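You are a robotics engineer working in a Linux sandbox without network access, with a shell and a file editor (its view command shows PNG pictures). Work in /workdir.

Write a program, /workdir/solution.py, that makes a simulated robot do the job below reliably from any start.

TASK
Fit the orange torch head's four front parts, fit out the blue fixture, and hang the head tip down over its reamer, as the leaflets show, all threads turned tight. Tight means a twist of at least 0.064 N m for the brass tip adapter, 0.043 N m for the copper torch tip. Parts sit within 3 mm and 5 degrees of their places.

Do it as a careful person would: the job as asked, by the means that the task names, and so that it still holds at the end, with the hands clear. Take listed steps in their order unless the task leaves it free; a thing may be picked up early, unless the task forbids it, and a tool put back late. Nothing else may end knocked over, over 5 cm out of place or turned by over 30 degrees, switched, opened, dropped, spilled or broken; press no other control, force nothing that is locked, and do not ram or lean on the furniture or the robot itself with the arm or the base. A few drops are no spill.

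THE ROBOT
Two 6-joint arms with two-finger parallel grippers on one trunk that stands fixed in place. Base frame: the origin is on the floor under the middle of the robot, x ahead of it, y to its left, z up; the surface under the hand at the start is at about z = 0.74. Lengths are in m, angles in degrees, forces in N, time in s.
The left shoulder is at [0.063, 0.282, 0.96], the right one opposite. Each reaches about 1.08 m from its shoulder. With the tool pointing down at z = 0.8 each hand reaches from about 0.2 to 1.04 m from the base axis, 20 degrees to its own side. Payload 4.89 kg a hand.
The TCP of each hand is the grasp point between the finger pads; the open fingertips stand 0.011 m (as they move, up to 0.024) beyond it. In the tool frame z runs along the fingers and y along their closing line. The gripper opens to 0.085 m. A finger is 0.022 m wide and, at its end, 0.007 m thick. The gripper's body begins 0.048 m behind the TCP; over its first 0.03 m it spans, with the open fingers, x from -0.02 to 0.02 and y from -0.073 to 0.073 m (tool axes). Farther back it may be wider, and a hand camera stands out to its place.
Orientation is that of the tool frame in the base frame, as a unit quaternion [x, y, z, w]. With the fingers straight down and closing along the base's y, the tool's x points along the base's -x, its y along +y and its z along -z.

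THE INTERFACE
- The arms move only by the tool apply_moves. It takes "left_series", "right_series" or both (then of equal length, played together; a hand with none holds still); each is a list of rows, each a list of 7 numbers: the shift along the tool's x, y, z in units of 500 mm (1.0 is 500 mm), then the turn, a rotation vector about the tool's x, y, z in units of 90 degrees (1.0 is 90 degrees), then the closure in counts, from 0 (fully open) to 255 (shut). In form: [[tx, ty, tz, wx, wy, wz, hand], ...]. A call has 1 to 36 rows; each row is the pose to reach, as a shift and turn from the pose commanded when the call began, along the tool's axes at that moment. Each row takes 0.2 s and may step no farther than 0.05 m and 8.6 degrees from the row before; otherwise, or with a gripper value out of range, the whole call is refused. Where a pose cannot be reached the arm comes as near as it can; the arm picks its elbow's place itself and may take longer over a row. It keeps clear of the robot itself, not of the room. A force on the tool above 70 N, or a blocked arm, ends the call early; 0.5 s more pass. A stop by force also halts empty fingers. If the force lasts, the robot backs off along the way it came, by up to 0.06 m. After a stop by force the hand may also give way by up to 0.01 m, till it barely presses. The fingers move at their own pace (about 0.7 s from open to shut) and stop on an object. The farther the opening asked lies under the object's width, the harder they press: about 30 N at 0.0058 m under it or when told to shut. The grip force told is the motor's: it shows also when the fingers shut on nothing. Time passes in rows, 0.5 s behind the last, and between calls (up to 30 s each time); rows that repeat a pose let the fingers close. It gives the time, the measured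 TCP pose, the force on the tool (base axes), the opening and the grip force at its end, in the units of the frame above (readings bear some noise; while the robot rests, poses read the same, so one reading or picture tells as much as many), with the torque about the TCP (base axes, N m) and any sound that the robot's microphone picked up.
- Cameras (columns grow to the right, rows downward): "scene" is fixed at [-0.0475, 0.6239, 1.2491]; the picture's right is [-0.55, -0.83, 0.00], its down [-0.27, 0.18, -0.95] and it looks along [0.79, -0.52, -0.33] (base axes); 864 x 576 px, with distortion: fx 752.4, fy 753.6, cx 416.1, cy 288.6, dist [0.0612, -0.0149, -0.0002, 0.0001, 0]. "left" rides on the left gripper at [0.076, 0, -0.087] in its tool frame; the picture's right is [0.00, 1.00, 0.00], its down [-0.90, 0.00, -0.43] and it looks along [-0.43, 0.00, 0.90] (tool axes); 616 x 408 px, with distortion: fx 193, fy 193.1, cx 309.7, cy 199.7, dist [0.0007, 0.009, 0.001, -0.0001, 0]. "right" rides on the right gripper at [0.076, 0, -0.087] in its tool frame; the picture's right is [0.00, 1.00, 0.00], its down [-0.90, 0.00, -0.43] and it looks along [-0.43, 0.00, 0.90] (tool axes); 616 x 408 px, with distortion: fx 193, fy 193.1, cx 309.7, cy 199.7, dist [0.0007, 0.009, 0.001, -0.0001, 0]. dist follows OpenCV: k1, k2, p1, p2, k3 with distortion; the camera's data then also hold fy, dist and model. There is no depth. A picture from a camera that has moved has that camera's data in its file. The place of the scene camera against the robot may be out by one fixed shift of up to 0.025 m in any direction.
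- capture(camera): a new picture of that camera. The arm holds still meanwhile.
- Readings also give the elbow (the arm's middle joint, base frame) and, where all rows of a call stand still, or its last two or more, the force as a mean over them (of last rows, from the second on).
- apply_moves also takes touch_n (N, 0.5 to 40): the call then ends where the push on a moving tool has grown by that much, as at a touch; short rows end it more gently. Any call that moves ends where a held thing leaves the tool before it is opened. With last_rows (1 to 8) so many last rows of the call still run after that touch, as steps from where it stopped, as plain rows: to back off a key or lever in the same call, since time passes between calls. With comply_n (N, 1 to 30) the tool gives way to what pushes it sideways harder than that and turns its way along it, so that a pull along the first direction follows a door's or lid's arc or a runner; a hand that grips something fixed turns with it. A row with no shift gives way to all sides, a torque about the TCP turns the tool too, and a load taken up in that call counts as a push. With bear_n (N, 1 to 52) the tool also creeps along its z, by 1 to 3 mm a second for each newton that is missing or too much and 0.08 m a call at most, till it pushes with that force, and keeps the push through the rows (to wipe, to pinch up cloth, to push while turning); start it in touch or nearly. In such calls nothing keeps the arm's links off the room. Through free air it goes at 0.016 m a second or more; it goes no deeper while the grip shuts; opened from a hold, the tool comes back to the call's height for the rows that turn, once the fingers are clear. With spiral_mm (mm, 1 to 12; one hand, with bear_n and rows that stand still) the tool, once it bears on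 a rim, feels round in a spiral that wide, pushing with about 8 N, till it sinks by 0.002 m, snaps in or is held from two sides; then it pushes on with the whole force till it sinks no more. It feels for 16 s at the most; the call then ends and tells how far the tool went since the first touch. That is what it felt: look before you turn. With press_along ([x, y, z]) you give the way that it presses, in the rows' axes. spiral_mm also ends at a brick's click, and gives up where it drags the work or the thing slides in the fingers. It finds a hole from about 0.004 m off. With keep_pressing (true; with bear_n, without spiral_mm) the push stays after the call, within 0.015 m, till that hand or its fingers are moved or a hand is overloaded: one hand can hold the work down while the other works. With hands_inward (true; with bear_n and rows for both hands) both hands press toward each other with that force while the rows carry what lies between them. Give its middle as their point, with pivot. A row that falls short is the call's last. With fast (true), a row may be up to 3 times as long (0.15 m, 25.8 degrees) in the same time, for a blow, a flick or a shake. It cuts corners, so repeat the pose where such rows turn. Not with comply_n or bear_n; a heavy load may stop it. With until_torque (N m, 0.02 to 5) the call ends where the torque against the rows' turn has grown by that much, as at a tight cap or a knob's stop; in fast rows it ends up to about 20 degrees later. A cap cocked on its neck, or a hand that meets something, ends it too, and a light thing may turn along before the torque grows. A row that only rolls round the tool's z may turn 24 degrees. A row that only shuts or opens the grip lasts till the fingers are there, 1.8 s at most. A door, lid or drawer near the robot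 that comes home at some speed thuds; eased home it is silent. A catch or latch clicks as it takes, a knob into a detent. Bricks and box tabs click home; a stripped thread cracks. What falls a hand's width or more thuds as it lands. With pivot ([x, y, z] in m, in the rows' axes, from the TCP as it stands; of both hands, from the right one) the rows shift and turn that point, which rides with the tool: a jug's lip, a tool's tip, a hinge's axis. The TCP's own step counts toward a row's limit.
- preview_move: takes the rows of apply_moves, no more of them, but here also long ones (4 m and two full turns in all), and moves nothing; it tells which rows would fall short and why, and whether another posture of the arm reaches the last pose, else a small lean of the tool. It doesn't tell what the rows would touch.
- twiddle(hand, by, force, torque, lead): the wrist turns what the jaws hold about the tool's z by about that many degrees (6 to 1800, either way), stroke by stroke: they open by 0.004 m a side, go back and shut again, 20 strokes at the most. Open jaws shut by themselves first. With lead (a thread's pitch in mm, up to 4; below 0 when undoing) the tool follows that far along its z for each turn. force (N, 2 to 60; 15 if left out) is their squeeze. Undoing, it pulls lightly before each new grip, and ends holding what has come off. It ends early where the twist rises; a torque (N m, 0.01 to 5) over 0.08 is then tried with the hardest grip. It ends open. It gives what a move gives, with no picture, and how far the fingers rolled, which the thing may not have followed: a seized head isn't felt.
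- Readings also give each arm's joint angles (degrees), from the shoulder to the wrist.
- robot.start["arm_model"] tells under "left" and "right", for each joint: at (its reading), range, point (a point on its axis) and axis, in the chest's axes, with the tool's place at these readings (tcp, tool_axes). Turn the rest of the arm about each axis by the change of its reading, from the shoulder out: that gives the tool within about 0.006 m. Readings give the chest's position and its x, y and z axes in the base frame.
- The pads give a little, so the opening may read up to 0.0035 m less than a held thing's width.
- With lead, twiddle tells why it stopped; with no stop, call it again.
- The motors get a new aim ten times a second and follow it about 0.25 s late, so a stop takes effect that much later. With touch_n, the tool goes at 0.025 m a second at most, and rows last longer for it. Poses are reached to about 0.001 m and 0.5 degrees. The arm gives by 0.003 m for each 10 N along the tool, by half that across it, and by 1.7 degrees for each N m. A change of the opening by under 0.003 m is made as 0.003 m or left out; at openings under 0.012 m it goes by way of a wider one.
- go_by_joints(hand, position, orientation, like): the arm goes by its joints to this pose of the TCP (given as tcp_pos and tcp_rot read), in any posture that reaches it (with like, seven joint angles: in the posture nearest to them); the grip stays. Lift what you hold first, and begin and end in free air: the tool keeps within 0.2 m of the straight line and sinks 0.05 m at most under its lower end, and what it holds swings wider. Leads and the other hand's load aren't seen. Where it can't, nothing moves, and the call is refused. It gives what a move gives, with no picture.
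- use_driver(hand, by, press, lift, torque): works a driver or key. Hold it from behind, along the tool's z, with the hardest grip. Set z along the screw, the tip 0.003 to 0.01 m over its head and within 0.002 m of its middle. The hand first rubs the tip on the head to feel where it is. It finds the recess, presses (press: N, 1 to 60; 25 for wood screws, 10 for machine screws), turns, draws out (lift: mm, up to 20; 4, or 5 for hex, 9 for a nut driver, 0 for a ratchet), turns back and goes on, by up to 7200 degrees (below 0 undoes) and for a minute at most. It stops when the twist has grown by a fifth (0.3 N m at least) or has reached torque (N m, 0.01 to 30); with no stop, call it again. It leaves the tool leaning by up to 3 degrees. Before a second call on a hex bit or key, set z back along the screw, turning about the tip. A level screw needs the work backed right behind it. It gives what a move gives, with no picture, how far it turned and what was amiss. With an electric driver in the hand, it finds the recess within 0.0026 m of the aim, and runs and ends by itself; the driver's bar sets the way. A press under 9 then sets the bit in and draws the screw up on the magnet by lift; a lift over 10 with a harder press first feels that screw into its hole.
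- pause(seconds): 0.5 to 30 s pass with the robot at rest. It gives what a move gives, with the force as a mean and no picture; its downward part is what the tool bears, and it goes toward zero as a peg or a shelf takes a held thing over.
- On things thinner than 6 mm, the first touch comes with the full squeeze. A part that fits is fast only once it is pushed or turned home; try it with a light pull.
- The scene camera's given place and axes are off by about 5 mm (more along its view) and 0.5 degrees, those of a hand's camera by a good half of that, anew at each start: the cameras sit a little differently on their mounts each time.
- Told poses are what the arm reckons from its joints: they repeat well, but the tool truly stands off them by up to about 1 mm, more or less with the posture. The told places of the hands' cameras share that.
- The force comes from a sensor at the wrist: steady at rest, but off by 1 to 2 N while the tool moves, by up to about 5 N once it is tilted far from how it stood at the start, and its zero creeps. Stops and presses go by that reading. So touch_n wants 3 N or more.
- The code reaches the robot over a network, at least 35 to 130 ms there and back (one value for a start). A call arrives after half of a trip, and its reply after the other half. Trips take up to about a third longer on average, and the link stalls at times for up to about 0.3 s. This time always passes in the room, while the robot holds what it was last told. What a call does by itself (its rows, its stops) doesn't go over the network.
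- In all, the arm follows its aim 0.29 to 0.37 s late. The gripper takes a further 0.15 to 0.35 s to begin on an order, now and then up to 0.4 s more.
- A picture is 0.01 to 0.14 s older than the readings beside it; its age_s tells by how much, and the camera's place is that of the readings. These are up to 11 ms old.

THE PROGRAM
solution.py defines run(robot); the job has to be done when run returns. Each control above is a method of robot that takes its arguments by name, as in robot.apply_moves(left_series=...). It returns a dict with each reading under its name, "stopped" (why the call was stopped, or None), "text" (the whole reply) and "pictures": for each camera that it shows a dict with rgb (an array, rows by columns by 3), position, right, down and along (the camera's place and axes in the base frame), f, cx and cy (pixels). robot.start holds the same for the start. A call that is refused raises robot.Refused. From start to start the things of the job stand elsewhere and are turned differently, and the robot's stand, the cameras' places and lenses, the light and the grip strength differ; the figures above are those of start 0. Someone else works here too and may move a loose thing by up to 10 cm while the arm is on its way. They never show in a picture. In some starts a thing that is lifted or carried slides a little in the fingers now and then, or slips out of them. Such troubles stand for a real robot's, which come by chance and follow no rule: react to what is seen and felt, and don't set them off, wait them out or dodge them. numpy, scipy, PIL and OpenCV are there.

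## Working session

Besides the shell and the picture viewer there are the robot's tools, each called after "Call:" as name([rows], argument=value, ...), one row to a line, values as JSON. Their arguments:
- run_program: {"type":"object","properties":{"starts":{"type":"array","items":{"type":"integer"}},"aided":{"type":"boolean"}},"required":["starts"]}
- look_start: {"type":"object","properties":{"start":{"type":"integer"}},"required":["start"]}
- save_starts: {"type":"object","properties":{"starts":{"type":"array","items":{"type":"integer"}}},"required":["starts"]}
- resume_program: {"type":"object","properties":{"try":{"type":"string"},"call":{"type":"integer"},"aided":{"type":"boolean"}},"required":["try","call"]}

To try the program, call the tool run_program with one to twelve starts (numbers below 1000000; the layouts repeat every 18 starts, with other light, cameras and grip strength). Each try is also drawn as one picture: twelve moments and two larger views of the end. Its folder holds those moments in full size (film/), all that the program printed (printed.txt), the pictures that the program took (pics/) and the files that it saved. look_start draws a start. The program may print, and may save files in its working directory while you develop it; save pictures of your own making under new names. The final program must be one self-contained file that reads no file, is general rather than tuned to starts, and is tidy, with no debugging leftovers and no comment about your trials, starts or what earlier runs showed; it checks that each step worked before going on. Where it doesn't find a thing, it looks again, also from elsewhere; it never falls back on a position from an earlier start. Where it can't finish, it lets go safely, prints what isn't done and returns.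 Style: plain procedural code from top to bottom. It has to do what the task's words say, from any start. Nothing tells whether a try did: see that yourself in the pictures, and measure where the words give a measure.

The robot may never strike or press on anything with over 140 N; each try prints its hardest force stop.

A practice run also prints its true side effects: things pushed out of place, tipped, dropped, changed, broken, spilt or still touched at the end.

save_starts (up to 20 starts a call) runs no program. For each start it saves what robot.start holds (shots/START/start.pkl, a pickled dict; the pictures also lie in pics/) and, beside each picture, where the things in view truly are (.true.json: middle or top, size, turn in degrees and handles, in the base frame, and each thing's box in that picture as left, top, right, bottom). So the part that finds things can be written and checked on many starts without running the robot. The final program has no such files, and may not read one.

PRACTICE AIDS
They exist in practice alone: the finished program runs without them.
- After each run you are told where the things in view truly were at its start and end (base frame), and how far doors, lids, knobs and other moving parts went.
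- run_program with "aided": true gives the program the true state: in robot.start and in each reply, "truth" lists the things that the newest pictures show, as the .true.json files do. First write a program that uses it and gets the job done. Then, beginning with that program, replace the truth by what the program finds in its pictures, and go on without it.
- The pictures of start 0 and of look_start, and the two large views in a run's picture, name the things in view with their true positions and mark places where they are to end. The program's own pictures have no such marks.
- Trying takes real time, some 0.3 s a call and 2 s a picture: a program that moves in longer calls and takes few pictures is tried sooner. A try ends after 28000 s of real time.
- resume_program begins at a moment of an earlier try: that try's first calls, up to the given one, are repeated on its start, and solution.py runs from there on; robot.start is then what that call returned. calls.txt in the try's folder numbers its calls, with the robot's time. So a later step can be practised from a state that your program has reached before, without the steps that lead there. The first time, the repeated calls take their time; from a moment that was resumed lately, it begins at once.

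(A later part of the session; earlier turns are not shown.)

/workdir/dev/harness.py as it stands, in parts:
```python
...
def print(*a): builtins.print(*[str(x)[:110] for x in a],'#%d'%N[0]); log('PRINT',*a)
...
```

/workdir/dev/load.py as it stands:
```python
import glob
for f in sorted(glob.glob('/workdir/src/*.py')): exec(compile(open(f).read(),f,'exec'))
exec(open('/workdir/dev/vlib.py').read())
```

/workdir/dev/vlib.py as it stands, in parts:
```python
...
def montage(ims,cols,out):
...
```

```bash
cd /workdir && sed -n '/#354/,$p' runs/016_start11/log.txt | cut -c1-190 | head -34; python3 -c "
from PIL import Image
exec(open('dev/load.py').read())
fs=['runs/016_start11/pics/'+f for f in sorted(os.listdir('runs/016_start11/pics')) if f.endswith('left.png')]; print(fs)
montage([Image.open(f) for f in [fs[-8],fs[-3],fs[-2],'runs/015_start11/pics/358_left.png']],2,'v/a.png')"
```

```text
   #354 capture left
  LIFT [725.7 187.  867. ] tilt 0.2 az 25 ERR [-0.3  2.  14. ] true tilt 0
   #355 t909  l n2 [0.7255, 0.1953, 0.8596] F[-1.7, 1.1, -7.4] w51.7 g25 
   #356 capture left
  LIFT [725.6 187.1 876.8] tilt 0.2 az -25 ERR [-0.4  2.1 13.8] true tilt 0
   #357 t910  l n2 [0.7259, 0.1951, 0.8719] F[-1.8, 0.9, -7.7] w51.7 g26 
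   #358 capture left
  LIFT [726.  186.9 889.1] tilt 0.2 az -25 ERR [-0.   1.9 14.1] true tilt 0
   #359 t911  l n2 [0.7264, 0.1956, 0.8837] F[-2.4, 1.7, -7.6] w51.7 g26 
   #360 capture left
  LIFT [726.5 187.4 900.9] tilt 0.2 az -25 ERR [ 0.5  2.4 13.9] true tilt 0
   #361 t922 pause{'seconds': 10} l n0 [0.7264, 0.1955, 0.8836] F[-2.5, 1.5, -7.7] w51.7 g25 
   #362 capture left
  LIFT [726.5 187.3 900.8] tilt 0.3 az -30 ERR [ 0.5  2.3 13.8] true tilt 0
   #363 t931  l n36 [0.7409, 0.0683, 1.1756] F[0.0, 3.1, -8.5] w51.1 g25 
   #364 t932  l n2 [0.7428, 0.0675, 1.119] F[-0.5, 3.0, -8.3] w51.1 g25 
   #365 capture left
  inhand torch [-74.9   0.   28.6] lean -74.9 side -0.0 -> [-74.5   0.3  30.9] lean -73.7 side 0.3 shares 0.36 0.30 [ 751.1   66.  1102. ] tilt 178.7 az 148 ERR [ -0.9   1.  -15. ] true tilt
  seat torch [0.2 0.2 0. ] share 0.00
   #366 t933  l n4 [0.7418, 0.0682, 1.0936] F[-0.6, 3.7, -8.9] w51.1 g25 
   #367 t934 {'touch_n': 8} l n1 [0.7416, 0.0661, 1.0937] F[-0.4, 2.9, -9.1] w51.1 g25 
   #368 t935 {'touch_n': 8} l n1 [0.7417, 0.0673, 1.0932] F[-0.4, 3.3, -8.7] w51.1 g24 
   #369 t940 {'touch_n': 6} l n34 [0.7419, 0.0671, 1.0784] F[-0.9, 3.3, -5.5] w51.1 g25 stopped in row 24 (left hand): TOUCH
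  peck torch [-0.2  0.  61.5]
   #370 t941  l n1 [0.7419, 0.0673, 1.0807] F[-0.6, 3.1, -8.9] w51.1 g25 
   #371 t942 {'touch_n': 8} l n1 [0.7435, 0.065, 1.0808] F[-0.4, 3.4, -8.6] w51.1 g25 
   #372 t944 {'touch_n': 6} l n29 [0.7437, 0.0654, 1.0784] F[-1.1, 3.0, -5.7] w51.1 g24 stopped in row 8 (left hand): TOUCH
  peck torch [ 1.6 -1.7 61.5]
   #373 t945  l n1 [0.7434, 0.0648, 1.0809] F[-0.4, 3.7, -9.1] w51.1 g25 
   #374 t946 {'touch_n': 8} l n1 [0.7398, 0.0653, 1.081] F[0.1, 3.6, -8.9] w51.1 g25 
   #375 t952 {'touch_n': 6} l n29 [0.7397, 0.0662, 1.0581] F[-0.8, 3.4, -8.3] w51.1 g24 
   #376 t959 {'touch_n': 6} l n29 [0.7399, 0.0657, 1.035] F[-0.8, 3.8, -8.2] w51.1 g25 
   #377 t965 {'touch_n': 6} l n29 [0.7399, 0.0657, 1.0121] F[-0.7, 4.1, -8.6] w51.1 g25 
  peck torch [-2.3 -0.9 -4.8]
['runs/016_start11/pics/391_left.png', 'runs/016_start11/pics/395_left.png', 'runs/016_start11/pics/397_left.png', 'runs/016_start11/pics/399_left.png', 'runs/016_start11/pics/401_left.png', 'runs/016_start11/pics/403_left.png', 'runs/016_start11/pics/405_left.png', 'runs/016_start11/pics/409_left.png', 'runs/016_start11/pics/424_left.png']Traceback (most recent call last):
  File "<string>", line 5, in <module>
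    montage([Image.open(f) for f in [fs[-8],fs[-3],fs[-2],'runs/015_start11/pics/358_left.png']],2,'v/a.png')
             ~~~~~~~~~~^^^
    fp = builtins.open(filename, "rb")
FileNotFoundError: [Errno 2] No such file or directory: 'runs/015_start11/pics/358_left.png'
```

View /workdir/v/a.png

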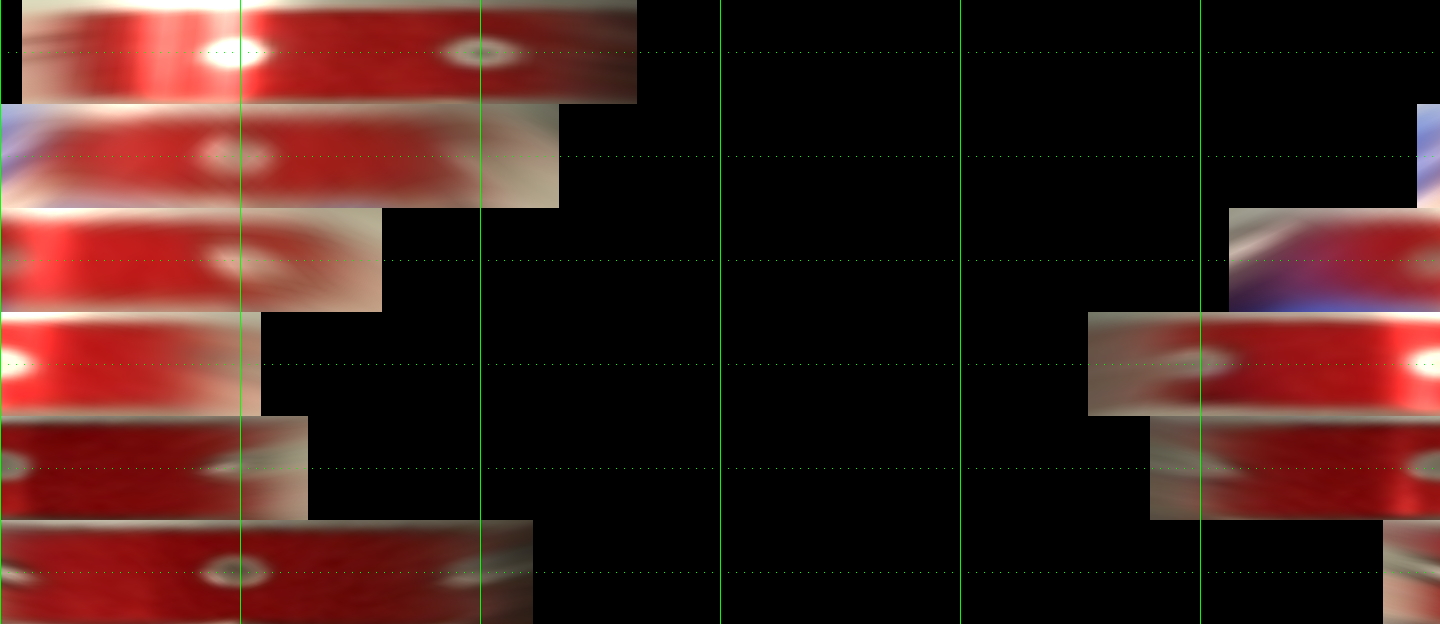

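```bash
cd /workdir && ls && wc -l src/* && cat src/a_*.py src/b_*.py
```

```text
dev
mk.sh
pics
runs
shots
solution.py
src
start0
v
  193 src/a_base.py
  235 src/b_shapes.py
  183 src/c_see.py
  223 src/d_move.py
  259 src/e_find.py
  132 src/f_survey.py
  135 src/g_plan.py
  330 src/h_work.py
 1690 total
import functools
import math

import cv2
import numpy as np
from scipy import ndimage
from scipy.spatial.transform import Rotation

HANDS = ("left", "right")
MM = 0.001
EX, EY, UP = np.eye(3)
FINGERS_DOWN = np.diag([-1.0, 1.0, -1.0])
WIDEST = 0.085
TABLE = 0.74

latest = {}
arms = {}
world = {}


class Trouble(Exception):
    """A step did not work out."""


class Lost(Trouble):
    """A thing cannot be found, however long it is looked for."""


# ---------------------------------------------------------------- poses

def unit(v):
    return v / np.maximum(np.linalg.norm(v, axis=-1, keepdims=True), 1e-12)


def turn(axis, degrees):
    return Rotation.from_rotvec(np.asarray(axis, float) * np.radians(degrees)).as_matrix()


def pose(place=(0, 0, 0), axes=np.eye(3)):
    matrix = np.eye(4)
    matrix[:3, :3] = axes
    matrix[:3, 3] = place
    return matrix


def inverse(frame):
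    return pose(-frame[:3, :3].T @ frame[:3, 3], frame[:3, :3].T)


def into_base(frame, points):
    return np.asarray(points, float) @ frame[:3, :3].T + frame[:3, 3]


def into_frame(frame, points):
    return (np.asarray(points, float) - frame[:3, 3]) @ frame[:3, :3]


def shifted(frame, shift):
    return pose(frame[:3, 3] + shift, frame[:3, :3])


def nudged(frame, change):
    """The frame shifted and turned along its own axes."""
    return frame @ pose(change[:3], Rotation.from_rotvec(change[3:]).as_matrix())


def difference(start, end):
    """Shift and rotation vector from one frame to another, in the first one's axes."""
    step = inverse(start) @ end
    return np.r_[step[:3, 3], Rotation.from_matrix(step[:3, :3]).as_rotvec()]


def angle_between(a, b):
    return np.degrees(np.arccos(np.clip(unit(a) @ unit(b), -1, 1)))


def angle_about(axis, a, b):
    """Signed angle in degrees from a to b, both square to the axis."""
    return np.degrees(np.arctan2(np.sum(np.cross(a, b) * axis, -1), np.sum(a * b, -1)))


def tilt_of(frame):
    return angle_between(frame[:3, 2], UP)


def spun(frame, degrees):
    return frame @ pose(axes=turn(UP, degrees))


def wrapped(degrees, period=360.0):
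    return (degrees + period / 2) % period - period / 2


def tool_axes(yaw, pitch=0.0):
    """Fingers down, turned by yaw and leaning by pitch away from the camera's side."""
    return turn(UP, yaw) @ turn(EY, -pitch) @ FINGERS_DOWN


def straight(start, end, step=0.04, degrees=7.5):
    """Poses along the straight way from start to end, without the start."""
    change = difference(start, end)
    count = int(max(1, np.ceil(np.linalg.norm(change[:3]) / step),
                    np.ceil(np.degrees(np.linalg.norm(change[3:])) / degrees)))
    return [nudged(start, change * k / count) for k in range(1, count + 1)]


# ---------------------------------------------------------------- the arms

def learn_arms(start):
    """Take the arms' joints and the cameras' mounts from the start's readings."""
    chest = pose(start["chest position"], np.array(start["chest axes"]).T)
    real = [0, 1, 3, 4, 5, 6]
    for hand in HANDS:
        model = start["arm_model"][hand]
        points = into_base(chest, np.array(model["point"])[real])
        axes = unit(np.array(model["axis"])[real] @ chest[:3, :3].T)
        tool = chest @ pose(model["tcp"], Rotation.from_matrix(np.array(model["tool_axes"]).T).as_matrix())
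        arms[hand] = {
            "at": np.array(model["at"])[real], "range": np.array(model["range"])[real],
            "points": points, "axes": axes, "tool": tool,
            "tool_length": (tool[:3, 3] - points[4]) @ tool[:3, 2],
            "offset": np.zeros(3), "correction": np.eye(4), "closure": 0, "load": None,
        }
        arms[hand]["mount"] = inverse(tool_pose(hand)) @ told_camera(start["pictures"][hand])


def told_camera(picture):
    axes = np.array([picture["right"], picture["down"], picture["along"]], float).T
    return pose(picture["position"], Rotation.from_matrix(axes).as_matrix())


def tool_pose(hand):
    return pose(latest[hand + "_tcp_pos"] + arms[hand]["offset"], Rotation.from_quat(latest[hand + "_tcp_rot"]).as_matrix())


def other(hand):
    return HANDS[1 - HANDS.index(hand)]


def link_frames(hand, joints):
    """How each link has moved from where the arm model has it."""
    arm = arms[hand]
    turns = Rotation.from_rotvec(arm["axes"] * np.radians(joints - arm["at"])[:, None]).as_matrix()
    frames, total = [], np.eye(4)
    for point, axes in zip(arm["points"], turns):
        total = total @ pose(point - axes @ point, axes)
        frames.append(total)
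    return frames


def pose_at(hand, joints):
    return link_frames(hand, joints)[-1] @ arms[hand]["tool"]


def joints_for(hand, tool):
    """Joint angles for a tool pose in the arm's starting posture, or None if it is out of reach."""
    arm = arms[hand]
    points, axes, home = arm["points"], arm["axes"], arm["tool"]
    across = axes[1]
    wrist_home = home[:3, 3] - arm["tool_length"] * home[:3, 2]
    wrist = tool[:3, 3] - arm["tool_length"] * tool[:3, 2]
    offset = across @ (wrist_home - points[0])
    flat = (wrist - points[0]) * [1, 1, 0]
    if np.linalg.norm(flat) < abs(offset) + 0.08:
        return None
    ahead = unit((wrist_home - points[0] - offset * across) * [1, 1, 0])
    first = angle_about(axes[0], offset * across + np.sqrt(flat @ flat - offset ** 2) * ahead, flat)
    back = turn(axes[0], -first)
    wrist = points[0] + back @ (wrist - points[0])
    x, z = back @ tool[:3, 0], back @ tool[:3, 2]
    if abs(across @ z) > np.cos(np.radians(14)):
        return None
    fifth_axis = unit(np.cross(across, z)) * np.sign(np.cross(across, home[:3, 2]) @ axes[4])
    bend = angle_about(across, axes[4], fifth_axis)
    bent = turn(across, bend)
    fifth = angle_about(fifth_axis, bent @ home[:3, 2], z)
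    sixth = angle_about(z * np.sign(axes[5] @ home[:3, 2]), turn(fifth_axis, fifth) @ bent @ home[:3, 0], x)
    in_plane = np.eye(3) - np.outer(across, across)
    upper, fore = in_plane @ (points[2] - points[1]), in_plane @ (points[3] - points[2])
    span = in_plane @ (wrist - bent @ (wrist_home - points[3]) - points[1])
    a, b, c = np.linalg.norm([upper, fore, span], axis=1)
    if not 0.17 < c < a + b - 0.012:
        return None
    elbow_home = angle_about(across, upper, fore)
    elbow = np.sign(elbow_home) * np.degrees(np.arccos((c * c - a * a - b * b) / (2 * a * b))) - elbow_home
    second = angle_about(across, upper + turn(across, elbow) @ fore, span)
    joints = arm["at"] + [first, second, elbow * np.sign(axes[2] @ across),
                          (bend - second - elbow) * np.sign(axes[3] @ across), fifth, sixth]
    middle = arm["range"].mean(1)
    joints = middle + wrapped(joints - middle)
    if np.any(joints < arm["range"][:, 0] + 3) or np.any(joints > arm["range"][:, 1] - 3):
        return None
    return joints


# ---------------------------------------------------------------- the fixture (mm, from the head holder's foot on the table)

PLATE = (-85, 85, -335, 50, 16)
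BLOCK = (-20, 75, -227, -77, 66)
SPINDLE = (25, -120, 86.5)
STUD = (25, -197, 81.5)
RING = (47, -285, 38)
FRAME = (-43, -287, 26)
PEGS = [(-60, -90, 39), (-60, -147, 39), (-60, -204, 39)]
HOLDER = (0, 0, 27.7)
TRAY = (39, 71, 115, 215, 18)
SOCKETS = {"head": (0, 0, 16), "torch": (0, 0, 16), "tip": (55, 190, 12), "reamer": (55, 140, 4)}


def circle(middle, radius, count=24):
    """Points of a level circle and its tangents, anticlockwise; a negative radius runs clockwise."""
    angles = np.arange(count) * 2 * np.pi / count
    spokes = np.c_[np.cos(angles), np.sin(angles), np.zeros(count)]
    return np.c_[(middle + abs(radius) * spokes) * MM, np.sign(radius) * np.cross(UP, spokes)]


def segment(start, end, count):
    start, end = np.array([start, end], float)
    share = (np.arange(count)[:, None] + 1) / (count + 1)
    return np.c_[(start + (end - start) * share) * MM, np.tile(unit(end - start), (count, 1))]


def polygon(corners, count=6):
    return np.vstack([segment(a, b, count) for a, b in zip(corners, np.roll(corners, -1, 0))])


def oblong(middle, half_x, half_y):
    return middle + np.array([[1, 1, 0], [-1, 1, 0], [-1, -1, 0], [1, -1, 0]]) * [half_x, half_y, 0]


def hexagon(middle, across_flats):
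    return circle(middle, across_flats / np.sqrt(3), 6)[:, :3] / MM


# All these edges have bare metal or table on their left and blue paint or shade on their right.
FIXTURE_EDGES = np.vstack([
    circle(HOLDER, 34.1), polygon(hexagon(HOLDER, 46.7)[::-1], 3), circle(SPINDLE, -6, 12), circle(SPINDLE, 18.1),
    circle(STUD, 4.9, 8), circle(RING, 23.1), circle(RING, -19.6), *[circle(peg, 8.15, 12) for peg in PEGS],
    polygon(oblong(FRAME, 23.6, 28.65)), polygon(oblong(FRAME, 20.7, 25.7)[::-1]),
    polygon(oblong((-47, 0, 16.7), 5.25, 31.2), 4), polygon(oblong((0, -142.5, 14.6), 84.5, 192.1)[::-1], 16)])


# ---------------------------------------------------------------- the parts

# Each part is a stack of sections along its own z, in mm: from, to, radius there and there,
# colour, and number of flats (with flats, the radius is that of the circle which touches them).
SECTIONS = {
    "head": [(0, 12, 22.8, 22.8, "plain", 6), (12, 34, 27, 27, "plain", 0), (34, 50, 28, 28, "plain", 0),
             (50, 107, 26, 26, "copper", 0), (107, 118, 26, 17.6, "copper", 0), (118, 155, 12, 12, "dark", 0),
             (155, 160, 12.6, 12.6, "brass", 0), (160, 165, 12.1, 12.1, "dark", 0), (165, 171, 19, 19, "plain", 0),
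             (171, 186, 10, 10, "brass", 0), (186, 194, 2.7, 2.7, "brass", 0)],
    "adapter": [(0, 32, 6, 6, "brass", 6)],
    "diffuser": [(0, 22, 10, 10, "plain", 0)],
    "tip": [(0, 7, 2.9, 2.9, "copper", 0), (7, 23, 4.9, 4.9, "copper", 6), (23, 29, 4, 2.3, "copper", 0)],
    "nozzle": [(0, 11, 13, 13, "plain", 0), (11, 46, 13.4, 13.4, "copper", 0), (46, 72, 13.4, 11.5, "copper", 0)],
    "reamer": [(0, 14, 5, 5, "plain", 0), (14, 21.7, 12.3, 12.3, "dark", 0), (21.7, 38, 6.5, 6.5, "plain", 0)],
    "rest": [(0, 21.5, 26, 26, "plain", 0), (21.5, 80, 25, 25, "open", 0), (80, 120, 25.9, 25.9, "plain", 0)],
    "spray cup": [(0, 14, 10.9, 10.9, "brass", 0), (14, 26, 10.9, 17, "brass", 0)],
    "flask": [(0, 70, 19, 19, "plain", 0), (70, 78, 19, 10.4, "plain", 0), (78, 93, 10.8, 10.8, "red", 0)],
    "spatter cup": [(0, 34, 20, 20, "brass", 4)],
    "reserve": [(0, 46, 13.4, 13.4, "plain", 0), (46, 72, 13.4, 11.5, "plain", 0)],
}
SECTIONS["torch"] = SECTIONS["head"][:-2] + [(z0 + 171, z1 + 171, *rest) for z0, z1, *rest in SECTIONS["nozzle"]]
# The mouths of the bores: height and radius.
MOUTHS = {"adapter": [(0, 3), (32, 3)], "diffuser": [(0, 7.25), (22, 7.25)], "nozzle": [(0, 10.5), (72, 8.25)],
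          "rest": [(0, 20), (120, 16.3)], "spray cup": [(0, 5.5), (26, 13.9)], "spatter cup": [(34, 17.5)],
          "reserve": [(0, 10.5), (72, 8.25)]}
CUP_STRETCH = 5
# Heights on each part's axis at which it is easiest to tell from the table.
MARKS = {"head": (80, 137, 58, 102), "adapter": (16, 4, 28), "diffuser": (11, 2, 20), "tip": (15, 8, 23), "nozzle": (40, 14, 68),
         "reamer": (18,), "rest": (100, 10, 55), "spray cup": (13, 3, 23), "flask": (86, 8, 40), "spatter cup": (17,),
         "reserve": (36, 5, 20, 52, 67), "torch": (80, 137, 58, 102)}
LYING_TILTS = {"head": [92], "torch": [92], "reamer": [90, 110, 63], "spray cup": [77]}
HUES = {"red": 2, "copper": 36, "brass": 74}
COLOURS = ["plain", "dark", *HUES]


def length_of(kind):
    return SECTIONS[kind][-1][1] * MM


def middle_of(kind, frame):
    return into_base(frame, UP * length_of(kind) / 2)


def corners_of(z, radius, flats):
    middle = np.array([0, 0, z])
    return hexagon(middle, 2 * radius) if flats == 6 else oblong(middle, radius, radius + CUP_STRETCH)


def rim(z, radius, flats):
    if flats:
        return polygon(corners_of(z, radius, flats), 2 + int(radius / 4))
    return circle(np.array([0, 0, z]), radius, int(10 + 1.3 * radius))


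@functools.cache
def rims_of(kind):
    """The edges of a part that do not depend on where it is seen from; the last column marks a bore's mouth."""
    sections, found = SECTIONS[kind], []
    for below, (z0, z1, r0, r1, colour, flats), above in zip([None] + sections, sections, sections[1:] + [None]):
        if colour != "open":
            if below is None or abs(below[3] - r0) > 0.6:
                found.append(rim(z0, r0, flats))
            if above is None or abs(above[2] - r1) > 0.6 or above[4] != colour:
                found.append(rim(z1, r1, flats))
    mouths = [rim(z, radius, 4 * (kind == "spatter cup")) for z, radius in MOUTHS.get(kind, [])]
    return np.vstack([np.c_[edges, np.full(len(edges), k >= len(found))] for k, edges in enumerate(found + mouths)])


def inside(kind, points, margin=0.3):
    """Which points, given in the part's frame, lie within its outer shape."""
    x, y, z = np.moveaxis(np.asarray(points) / MM, -1, 0)
    spread = {0: np.hypot(x, y)}
    within = np.zeros(x.shape, bool)
    for z0, z1, r0, r1, _, flats in SECTIONS[kind]:
        if flats not in spread:
            spread[flats] = (np.maximum(abs(y), 0.866 * abs(x) + 0.5 * abs(y)) if flats == 6
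                             else np.maximum(abs(x), abs(y) - CUP_STRETCH))
        within |= (z > z0 + 0.05) & (z < z1 - 0.05) & (spread[flats] < r0 + (r1 - r0) * (z - z0) / (z1 - z0) - margin)
    return within


def unshaded(kind, points, eye):
    """Which points of a part its own body does not hide."""
    steps = np.array([1, 2, 4, 6, 9, 13, 18, 24, 32, 42, 55, 70, 90]) * MM
    return ~inside(kind, points[:, None] + unit(eye - points)[:, None] * steps[:, None]).any(1)


def outline(kind, eye):
    """The edges of a part that show from the eye, all in the part's frame."""
    sides = []
    ex, ey, ez = eye / MM
    for z0, z1, r0, r1, colour, flats in SECTIONS[kind]:
        count = int(1.8 * np.sqrt(z1 - z0)) - 2
        cosine = (r0 + (r1 - r0) / (z1 - z0) * (ez - z0)) / max(np.hypot(ex, ey), 1e-6)
        if flats:
            corners = corners_of(z0, r0, flats)
            facing = np.sum(np.cross(np.roll(corners, -1, 0) - corners, UP) * (eye / MM - corners), 1) > 0
            sides += [segment(corner, corner + UP * (z1 - z0), count) for corner in corners[facing != np.roll(facing, 1)]]
        elif colour != "open" and abs(cosine) < 0.97:
            for angle in np.arctan2(ey, ex) + np.array([-1, 1]) * np.arccos(cosine):
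                spoke = np.array([np.cos(angle), np.sin(angle), 0])
                sides.append(segment(r0 * spoke + z0 * UP, r1 * spoke + z1 * UP, count))
    edges = np.vstack([rims_of(kind)] + [np.c_[side, np.zeros(len(side))] for side in sides])
    return edges[unshaded(kind, edges[:, :3], eye)]


def colour_number(colour):
    return COLOURS.index(colour) if colour in COLOURS else 0


@functools.cache
def skin_of(kind):
    """Points spread over a part's sides, and the colour at each."""
    points, colours = [], []
    for z0, z1, r0, r1, colour, flats in SECTIONS[kind]:
        rings = int(np.ceil((z1 - z0) / (4 + max(r0, r1) / 4)))
        for share in (np.arange(rings) + 0.5) / rings:
            z, radius = z0 + share * (z1 - z0), r0 + share * (r1 - r0)
            ring = polygon(corners_of(z, radius, flats), 7 - flats) if flats else circle(z * UP, radius, 10)
            points.append(ring[:, :3])
            colours += [colour_number(colour)] * len(ring)
    return np.vstack(points), np.array(colours)


def hull_of(kind):
    """Balls of no size all over the part, for keeping it clear of other things."""
    points = np.vstack([skin_of(kind)[0], rims_of(kind)[::2, :3]])
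    return np.c_[points, np.zeros(len(points))]


def solids_of(kind, frame):
    solids = []
    for z0, z1, r0, r1, _, flats in SECTIONS[kind]:
        across = [r0, r0 + CUP_STRETCH] if flats == 4 else [max(r0, r1) * (1.155 if flats else 1)]
        solids.append((frame @ pose(UP * (z0 + z1) / 2 * MM), np.array(across + [(z1 - z0) / 2]) * MM))
    return solids


def box_solid(frame, x0, x1, y0, y1, top):
    return frame @ pose(np.array([x0 + x1, y0 + y1, top]) * MM / 2), np.array([x1 - x0, y1 - y0, top]) * MM / 2


def fixture_solids(frame):
    """Plate, block and tray, then what stands on them."""
    posts = [(HOLDER, 34), (SPINDLE, 19), (STUD, 5), (RING, 23)] + [(peg, 10) for peg in PEGS]
    return [box_solid(frame, *PLATE), box_solid(frame, *BLOCK), box_solid(frame, *TRAY),
            box_solid(frame, FRAME[0] - 24, FRAME[0] + 24, FRAME[1] - 29, FRAME[1] + 29, FRAME[2]),
            *[(frame @ pose(np.array([x, y, top / 2]) * MM), np.array([radius, top / 2]) * MM)
              for (x, y, top), radius in posts]]


# ---------------------------------------------------------------- the leaflets' stands (from the middle of the foot edge)

LEANING = pose((0, 0, 0), turn(EY, -62)) @ pose((0.15, 0, 0))
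LEAFLET_EDGES = polygon(into_base(LEANING, oblong((0, 0, 0), 0.15, 0.21)) / MM, 12)


def leaflet_solids(frame):
    return [(frame @ LEANING @ pose((0, 0, -0.003)), np.array([0.153, 0.214, 0.006])),
            (frame @ pose((0.15, 0, 0.1), turn(EY, -22)), np.array([0.008, 0.214, 0.11]))]


# ---------------------------------------------------------------- the steps, in the leaflets' order

# Part; its seat in the fixture's frame; from how high above the seat it has to come straight down; below
# what height it is on; how far to move aside when it lands on the rim (all mm). The torch is the finished head.
JOB = [
    ("head", (0, 0, 16), 12, 3, 1.1),
    ("adapter", (0, 0, 202), 8, 5.5, 1.1),
    ("diffuser", (0, 0, 202), 32, 6, 1.1),
    ("tip", (0, 0, 227), 7, 5.2, 1.1),
    ("nozzle", (0, 0, 187), 69, 16, 1.1),
    ("reamer", (*SPINDLE[:2], 72.5), 14, 3, 1.2),
    ("rest", (*SPINDLE[:2], 66), 45, 3, 2),
    ("spray cup", (*STUD[:2], 66), 16, 11, 1.1),
    ("flask", (*RING[:2], 16), 22, 3, 1.1),
    ("spatter cup", (*FRAME[:2], 16), 10, 3, 1.1),
    *[("reserve", (*peg[:2], 16), 23, 3, 1.5) for peg in PEGS],
    ("torch", (*SPINDLE[:2], 357), 72, 4, 3),
]
# The twist (N m) to which the threads are turned, the finger opening for pressing the parts that click,
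# and the part that shows where another one has to go.
THREADS = {"adapter": 0.11, "tip": 0.075}
PITCH = 1.0
CLICKS = {"diffuser": 0.0155, "nozzle": 0.0135, "spray cup": 0.024}
GUIDES = {"adapter": "head", "diffuser": "adapter", "tip": "adapter", "nozzle": "diffuser", "torch": "rest"}
```

```bash
cd /workdir && cat src/c_*.py src/d_*.py
```

```text
# ---------------------------------------------------------------- pictures

SCATTER = np.vstack([np.zeros(6), np.random.default_rng(0).normal(size=(2500, 6))])


def make_view(hand, picture):
    """A hand camera's picture, freed of the lens's distortion, with a mask of what the hand itself does not hide."""
    lens = np.array([[picture["f"], 0, picture["cx"]], [0, picture.get("fy", picture["f"]), picture["cy"]], [0, 0, 1]])
    rgb = np.asarray(picture["rgb"], np.float32)
    layers = cv2.undistort(np.dstack([rgb, np.ones_like(rgb[..., 0])]), lens, np.array(picture.get("dist", [0.0] * 5)))
    view = {"hand": hand, "told": told_camera(picture), "lens": lens,
            "smooth": cv2.GaussianBlur(layers[..., :3], (0, 0), 0.65),
            "free": ndimage.binary_erosion(layers[..., 3] > 0.99, iterations=4).astype(np.uint8)}
    view["free"][int(lens[1, 2] + 0.61 * lens[1, 1]):] = 0
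    width = latest[hand + "_width"]
    balls = np.vstack([finger_balls(width), body_balls(width)])
    mount = arms[hand]["mount"] @ arms[hand]["correction"]
    depths = into_frame(mount, balls[:, :3])[:, 2]
    for pixel, depth, radius in zip(project(view, balls[:, :3], mount), depths, balls[:, 3]):
        if depth > 0.03:
            cv2.circle(view["free"], np.round(pixel).astype(int).tolist(), int(lens[0, 0] * (radius + 0.002) / depth) + 1, 0, -1)
    return view


def camera_of(view):
    arm = arms[view["hand"]]
    return shifted(view["told"], arm["offset"]) @ arm["correction"]


def project(view, points, camera=None):
    """Pixels of points in the base frame; those behind the camera land far off the picture."""
    matrix = view["lens"] @ inverse(camera_of(view) if camera is None else camera)[:3]
    rays = cv2.transform(points.reshape(1, -1, 3), matrix).reshape(points.shape) if points.size else points
    return rays[..., :2] / np.maximum(rays[..., 2:], 1e-5)


def sample(image, pixels):
    """Values of an image between its pixels; zero outside it."""
    flat = pixels.reshape(-1, 2).astype(np.float32)
    padded = np.pad(flat, ((0, -len(flat) % 256 + 256 * (len(flat) == 0)), (0, 0))).reshape(-1, 256, 2)
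    values = cv2.remap(image, padded, None, cv2.INTER_LINEAR)
    return values.reshape(-1, *image.shape[2:])[:len(flat)].reshape(*pixels.shape[:-1], *image.shape[2:])


def blocked(eye, points, solids):
    """Which points are hidden from the eye behind one of the solids."""
    hidden = np.zeros(len(points), bool)
    for frame, half in solids:
        start = into_frame(frame, points)
        ray = into_frame(frame, eye) - start + 1e-9
        slabs = slice(2, 3) if len(half) == 2 else slice(0, 3)
        size = half[-1:] if len(half) == 2 else half
        ends = np.sort([(-size - start[:, slabs]) / ray[:, slabs], (size - start[:, slabs]) / ray[:, slabs]], axis=0)
        enter, leave = ends[0].max(1), ends[1].min(1)
        if len(half) == 2:
            a, b = np.sum(ray[:, :2] ** 2, 1), np.sum(ray[:, :2] * start[:, :2], 1)
            root = np.sqrt(np.maximum(b * b - a * (np.sum(start[:, :2] ** 2, 1) - half[0] ** 2), 0))
            enter, leave = np.maximum(enter, (-b - root) / a), np.minimum(leave, (-b + root) / a)
        hidden |= (np.minimum(leave, 1) - np.maximum(enter, 0)) * np.linalg.norm(ray, axis=1) > 0.002
    return hidden


def edge_pixels(view, frame, edges):
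    """Where a model's edges lie in the picture, and the directions square to them, to their right."""
    pixels = project(view, into_base(frame, edges[:, :3]))
    along = unit(project(view, into_base(frame, edges[:, :3] + 1e-4 * edges[:, 3:6])) - pixels)
    return pixels, np.c_[-along[:, 1], along[:, 0]]


def contrasts_across(view, pixels, normals, reach, darker_right=False):
    """Offsets in quarter pixels across each model edge, and the picture's contrast at each."""
    offsets = np.arange(-reach - 0.5, reach + 0.51, 0.25)
    line = pixels[:, None] + normals[:, None] * offsets[:, None]
    aside = normals[:, None, ::-1] * [1, -1]
    colours = sum(sample(view["smooth"], line + k * aside) for k in (-1, 0, 1)) / 3
    steps = ndimage.gaussian_filter1d(colours[:, :-4] - colours[:, 4:], 1.2, axis=1, mode="nearest")
    return offsets[2:-2], steps[..., 0] if darker_right else np.linalg.norm(steps, axis=2) / np.sqrt(3)


def find_edges(view, pixels, normals, reach, darker_right=False):
    """The offset in pixels to the clearest edge across each model edge, and that edge's contrast."""
    offsets, contrast = contrasts_across(view, pixels, normals, reach, darker_right)
    peaks = (contrast[:, 1:-1] >= contrast[:, :-2]) & (contrast[:, 1:-1] > contrast[:, 2:])
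    merit = peaks * np.sqrt(np.maximum(contrast[:, 1:-1], 0)) * np.exp(-0.5 * (offsets[1:-1] / reach) ** 2)
    rows, best = np.arange(len(pixels)), merit.argmax(1) + 1
    before, at, after = (contrast[rows, best + k] for k in (-1, 0, 1))
    between = np.clip(0.5 * (before - after) / np.minimum(before - 2 * at + after, -1e-6), -1, 1)
    return offsets[best] + 0.25 * between, at * (merit.max(1) > 0)


def in_the_open(view, pixels):
    return sample(view["free"], pixels) > 0


def slopes(function, count):
    """A function's value at zero and its derivatives there."""
    value = function(np.zeros(count))
    return value, np.stack([(function(step) - value) / 1e-5 for step in 1e-5 * np.eye(count)], -1)


def fit_fixture(hand, views, frame, reaches, cover=(), calibrate=True):
    """Fit the fixture's pose, and with it the camera's true seat on the hand; returns the pose and the share of edges met."""
    leeway = np.array([0.02, 0.02, 1e-5, 1e-5, 1e-5, 0.1] + ([0.003] * 3 + [0.007] * 3 if calibrate else [1e-6] * 6))
    first, share = frame, 0.0
    for reach in reaches:
        drift = np.r_[difference(first, frame), difference(np.eye(4), arms[hand]["correction"]) * calibrate]
        normal, right = np.diag(leeway ** -2.0), -drift / leeway ** 2
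        met = []
        for view in views:
            camera = camera_of(view)
            pixels, normals = edge_pixels(view, frame, FIXTURE_EDGES)
            seen = in_the_open(view, pixels) & ~blocked(camera[:3, 3], into_base(frame, FIXTURE_EDGES[:, :3]),
                                                        [box_solid(frame, *BLOCK), *cover])
            if seen.sum() < 10:
                continue
            points, normals = FIXTURE_EDGES[seen, :3], normals[seen]
            offsets, contrast = find_edges(view, pixels[seen], normals, reach, darker_right=True)
            _, slope = slopes(lambda change: np.sum(normals * project(
                view, into_base(nudged(frame, change[:6]), points), nudged(camera, change[6:])), 1), 12)
            weights = (contrast > 5) / (1 + (offsets / (0.2 * reach)) ** 2)
            normal += slope.T @ (slope * weights[:, None])
            right += slope.T @ (offsets * weights)
            met.extend((contrast > 5) & (abs(offsets) < 0.8))
        change = np.linalg.solve(normal, right)
        frame = nudged(frame, change[:6])
        arms[hand]["correction"] = nudged(arms[hand]["correction"], change[6:])
        share = np.mean(met) if met else 0.0
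    return frame, share


def visible_outline(view, kind, frame, cover):
    """The part's edges that this view shows."""
    eye = camera_of(view)[:3, 3]
    edges = outline(kind, into_frame(frame, eye))
    points = into_base(frame, edges[:, :3])
    return edges[in_the_open(view, project(view, points)) & ~blocked(eye, points, cover)]


def votes_for(view, pixels, normals, offsets):
    """How much edge the picture shows for each row of offsets across the model's edges."""
    reach = min(np.ceil(np.percentile(abs(offsets[:200]), 99)) + 1, 30)
    _, contrast = contrasts_across(view, pixels, normals, reach)
    crest = (contrast / (ndimage.maximum_filter1d(contrast, 13, axis=1) + 0.1)) ** 3 * contrast / (contrast + 5)
    columns = np.clip(np.round(4 * (offsets + reach)), 0, contrast.shape[1] - 1).astype(int)
    return crest[np.arange(len(pixels)), columns].sum(1)


def fit_part(views, kind, frame, leeway, cover=(), pivot=None):
    """Move a part's model onto its edges in the views.

    Leeway tells how far it may be off along (m) and about (rad) the pivot's axes, by default those
    of the base at the part's middle. Returns the pose and the share of edges met.
    """
    if pivot is None:
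        pivot = pose(middle_of(kind, frame))
    seat, change, share = inverse(pivot) @ frame, np.zeros(6), 0.0
    stiffness = np.maximum(leeway, 1e-6) ** -2.0
    for scatter, reach in ((1, 0), (0.3, 0), (0, 2), (0, 1.5), (0, 1.5)):
        guesses = scatter * SCATTER * leeway
        votes = -0.5 * (change + guesses) ** 2 @ stiffness
        normal, right, met = np.diag(stiffness), -stiffness * change, []
        probes = [nudged(pivot, change + step) @ seat for step in 1e-5 * np.eye(6)]
        for view in views:
            edges = visible_outline(view, kind, frame, cover)
            if len(edges) < 6:
                continue
            pixels, normals = edge_pixels(view, frame, edges)
            moved = project(view, np.array([into_base(probe, edges[:, :3]) for probe in probes]))
            slope = np.sum((moved - pixels) * normals, 2).T / 1e-5
            if scatter:
                votes += votes_for(view, pixels, normals, guesses @ slope.T)
                continue
            offsets, contrast = find_edges(view, pixels, normals, reach)
            weights = contrast ** 2 / (contrast ** 2 + 64) / (1 + (offsets / (0.3 * reach)) ** 2)
            normal += slope.T @ (slope * weights[:, None])
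            right += slope.T @ (offsets * weights)
            met.extend(contrast ** 2 / (contrast ** 2 + 9) / (1 + (offsets / 0.7) ** 4))
        change = change + (guesses[votes.argmax()] if scatter else np.linalg.solve(normal, right))
        frame = nudged(pivot, change) @ seat
        share = np.mean(met) if met else 0.0
    return frame, share


# ---------------------------------------------------------------- clearance

TRUNK = (pose([0, 0, 0.6]), np.array([0.11, 0.6]))
ROOMY = 0.03


def fingertip(width):
    """How far the fingertips stand beyond the TCP at this opening."""
    return np.sqrt(0.0575 ** 2 - (0.037 - (WIDEST - width) / 2) ** 2) - 0.033


def chain(start, end, radius, count):
    """A row of balls, each as x, y, z and radius."""
    return np.c_[np.linspace(start, end, count), np.full(count, radius)]


def finger_balls(width):
    inner, tip = width / 2, fingertip(width)
    rows = []
    for x in (-0.009, 0, 0.009):
        rows.append(chain([x, inner + 0.002, tip - 0.002], [x, inner + 0.002, tip - 0.036], 0.002, 7))
        rows.append(chain([x, inner + 0.0055, tip - 0.002], [x, inner + 0.012, tip - 0.036], 0.002, 7))
    one = np.vstack(rows)
    return np.vstack([one, one * [1, -1, 1, 1]])


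def body_balls(width):
    inner, tip = width / 2, fingertip(width)
    rows = []
    for x in (-0.008, 0.008):
        rows.append(chain([x, inner + 0.012, tip - 0.042], [x, inner + 0.025, tip - 0.052], 0.007, 3))
        rows.append(chain([x, inner + 0.025, tip - 0.052], [x, 0.058, -0.085], 0.008, 6))
        rows.append(chain([1.5 * x, inner + 0.009, tip - 0.046], [1.5 * x, 0.013, -0.077], 0.008, 6))
    one = np.vstack(rows)
    return np.vstack([one, one * [1, -1, 1, 1],
                      chain([0, -0.02, -0.085], [0, 0.02, -0.085], 0.026, 3),
                      chain([0, 0, -0.105], [0, 0, -0.26], 0.044, 8),
                      chain([0.082, 0, -0.1], [0.082, 0, -0.1], 0.032, 1),
                      chain([0.045, 0, -0.13], [0.065, 0, -0.12], 0.022, 2)])


def arm_balls(hand, joints):
    arm = arms[hand]
    points, across = arm["points"], arm["axes"][1]
    frames = link_frames(hand, joints)
    wrist = arm["tool"][:3, 3] - arm["tool_length"] * arm["tool"][:3, 2]
    inner_elbow = points[2] + across * (across @ (points[1] - points[2]))
    links = [(1, points[1], inner_elbow, 0.062, 8), (2, inner_elbow, points[2], 0.065, 3),
             (2, points[2], points[3], 0.048, 12),
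             (2, points[3] + 0.02 * unit(points[3] - points[4]), points[4], 0.047, 6),
             (3, points[4] + 0.02 * unit(points[4] - wrist), wrist, 0.047, 5)]
    return np.vstack([chain(into_base(frames[k], a), into_base(frames[k], b), radius, count)
                      for k, a, b, radius, count in links])


def placed(frame, balls):
    return np.c_[into_base(frame, balls[:, :3]), balls[:, 3]]


def lowest(frame, balls):
    return np.min(into_base(frame, balls[:, :3])[:, 2] - balls[:, 3])


def distance_to(solid, points):
    """Signed distance to a box (three half sizes) or a cylinder (radius and half length)."""
    frame, half = solid
    local = np.abs(into_frame(frame, points))
    if len(half) == 2:
        local = np.stack([np.hypot(local[..., 0], local[..., 1]), local[..., 2]], -1)
    over = local - half
    return np.linalg.norm(np.maximum(over, 0), axis=-1) + np.minimum(over.max(-1), 0)


def gaps(balls, solids):
    """The distance from the balls to each solid, as far as it is less than roomy."""
    middle = balls[:, :3].mean(0)
    reach = np.max(np.linalg.norm(balls[:, :3] - middle, axis=1) + balls[:, 3]) + ROOMY
    return np.array([min(ROOMY, np.min(distance_to(solid, balls[:, :3]) - balls[:, 3]))
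                     if math.dist(solid[0][:3, 3], middle) - math.hypot(*solid[1]) < reach else ROOMY for solid in solids])


@functools.cache
def hand_balls(*widths):
    return np.vstack([balls(width) for width in widths for balls in (finger_balls, body_balls)])


def travelling_balls(hand):
    """The hand with its load or, if empty, at any opening."""
    load = arms[hand]["load"]
    if load is None:
        return hand_balls(0, WIDEST / 2, WIDEST)
    return np.vstack([hand_balls(load["width"]), placed(load["grip"], hull_of(load["kind"]))])


def parking_pose(hand):
    return pose([0.4, 0.52 if hand == "left" else -0.52, TABLE + 0.38], FINGERS_DOWN)


def parked_solids(hand):
    """One box round an arm that waits in its parking pose."""
    tool = parking_pose(hand)
    balls = np.vstack([placed(tool, hand_balls(WIDEST)), arm_balls(hand, joints_for(hand, tool))])
    frame = pose(axes=turn(UP, angle_about(UP, EX, tool[:3, 3] - arms[hand]["points"][0])))
    low, high = (pick(into_frame(frame, balls[:, :3]) + side * balls[:, 3:], 0) for pick, side in ((np.min, -1), (np.max, 1)))
    return [(frame @ pose((low + high) / 2), (high - low) / 2 + 0.01)]


def gaps_at(hand, tool, balls, solids):
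    """The clearances of the arm and of balls that ride on the tool; below zero if the pose is out of reach."""
    joints = joints_for(hand, tool)
    solids = solids + arms[other(hand)]["parked"]
    if joints is None:
        return np.full(len(solids) + 1, -1.0)
    arm, balls = arm_balls(hand, joints) + [0, 0, 0, 0.008], placed(tool, balls)
    return np.r_[np.minimum(gaps(balls, solids), gaps(arm[-16:], solids)), gaps(np.vstack([arm[-16:], balls[::5]]), [TRUNK])]


def obstacles(*without):
    """All that stands in the way, but for the given parts."""
    return world["furniture"] + part_solids(*without)


def part_solids(*without):
    return [solid for part in world["parts"] if part["frame"] is not None and not any(part is one for one in without)
            for solid in solids_of(part["kind"], part["frame"])]


# ---------------------------------------------------------------- moving

def note(reply):
    latest.update(reply)
    world["clicked"] = world["clicked"] or "snap" in reply["text"] or "click" in reply["text"]
    return reply


def closure_for(width):
    return float(np.clip(255 * (1 - width / WIDEST), 0, 255))


def follow(robot, hand, way, width=None, **options):
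    """Take the tool through the poses of a way; returns the last reply."""
    if width is not None:
        arms[hand]["closure"] = closure_for(width)
    for first in range(0, len(way), 36):
        start = tool_pose(hand)
        changes = [difference(start, tool) for tool in way[first:first + 36]]
        rows = [[*map(float, change[:3] / 0.5), *map(float, change[3:] / (np.pi / 2)), arms[hand]["closure"]]
                for change in changes]
        reply = note(robot.apply_moves(**{hand + "_series": rows}, **options))
        if reply["stopped"]:
            break
    return reply


def swing(hand, start, end):
    """Poses from start to end with all joints turning evenly, or None if either is out of reach."""
    first, last = joints_for(hand, start), joints_for(hand, end)
    if first is None or last is None:
        return None
    count = len(straight(start, end))
    while True:
        way = [pose_at(hand, first + (last - first) * k / count) for k in range(1, count)] + [end]
        if all(len(straight(a, b, 0.045, 7.8)) == 1 for a, b in zip([start] + way, way)):
            return way
        count += 1 + count // 6


def find_way(hand, start, end, solids):
    """A clear way between two poses: up, across above the loose things, and down."""
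    balls = travelling_balls(hand)
    ends = [(tool, gaps_at(hand, tool, balls, solids).min()) for tool in (start, end)]
    least = min(0.004, ends[0][1] - 0.001, ends[1][1] - 0.001)
    far = np.linalg.norm((end - start)[:2, 3]) > 0.03
    best, best_cost = None, np.inf
    for back in (0.0, 0.08, 0.16):
        for clearance in (0.0, 0.07, 0.135, 0.19, 0.25, 0.3, 0.36, 0.44)[2 * far:]:
            rise, fall = (shifted(tool, [-back * (tool[0, 3] > 0.55), 0, max(0, TABLE + clearance - lowest(tool, balls))])
                          for tool in (start, end))
            across = swing(hand, rise, fall)
            if across is None:
                continue
            way = straight(start, rise) + across + straight(fall, end)
            cost = plain = 0.01 * len(way)
            for tool in way:
                clear = gaps_at(hand, tool, balls, solids).min()
                wanted = min(ROOMY, *(there + 0.2 * np.linalg.norm(difference(tool, near) * [1, 1, 1, 0.1, 0.1, 0.1])
                                     for near, there in ends))
                cost += np.inf if clear < least else max(0, wanted - clear) / max(clear, 0.002)
                if cost >= best_cost:
                    break
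            if cost < plain + 0.2:
                return way
            if cost < best_cost:
                best, best_cost = way, cost
    return best


def pass_along(robot, hand, way, width=None, **options):
    """Follow a way on which the hand should meet nothing."""
    if way is None:
        raise Trouble("there is no clear way for the %s hand" % hand)
    if follow(robot, hand, way, width, **options)["stopped"]:
        raise Trouble(latest["stopped"])


def park(robot, hand):
    if np.linalg.norm(difference(tool_pose(hand), parking_pose(hand))) > 0.05:
        pass_along(robot, hand, find_way(hand, tool_pose(hand), parking_pose(hand), obstacles()))


def travel(robot, hand, goal, width=None):
    park(robot, other(hand))
    pass_along(robot, hand, find_way(hand, tool_pose(hand), goal, obstacles()), width)


def shift_by(robot, hand, shift, step=0.02):
    pass_along(robot, hand, straight(tool_pose(hand), shifted(tool_pose(hand), shift), step))


def set_opening(robot, hand, width):
    follow(robot, hand, [tool_pose(hand)], width)
```

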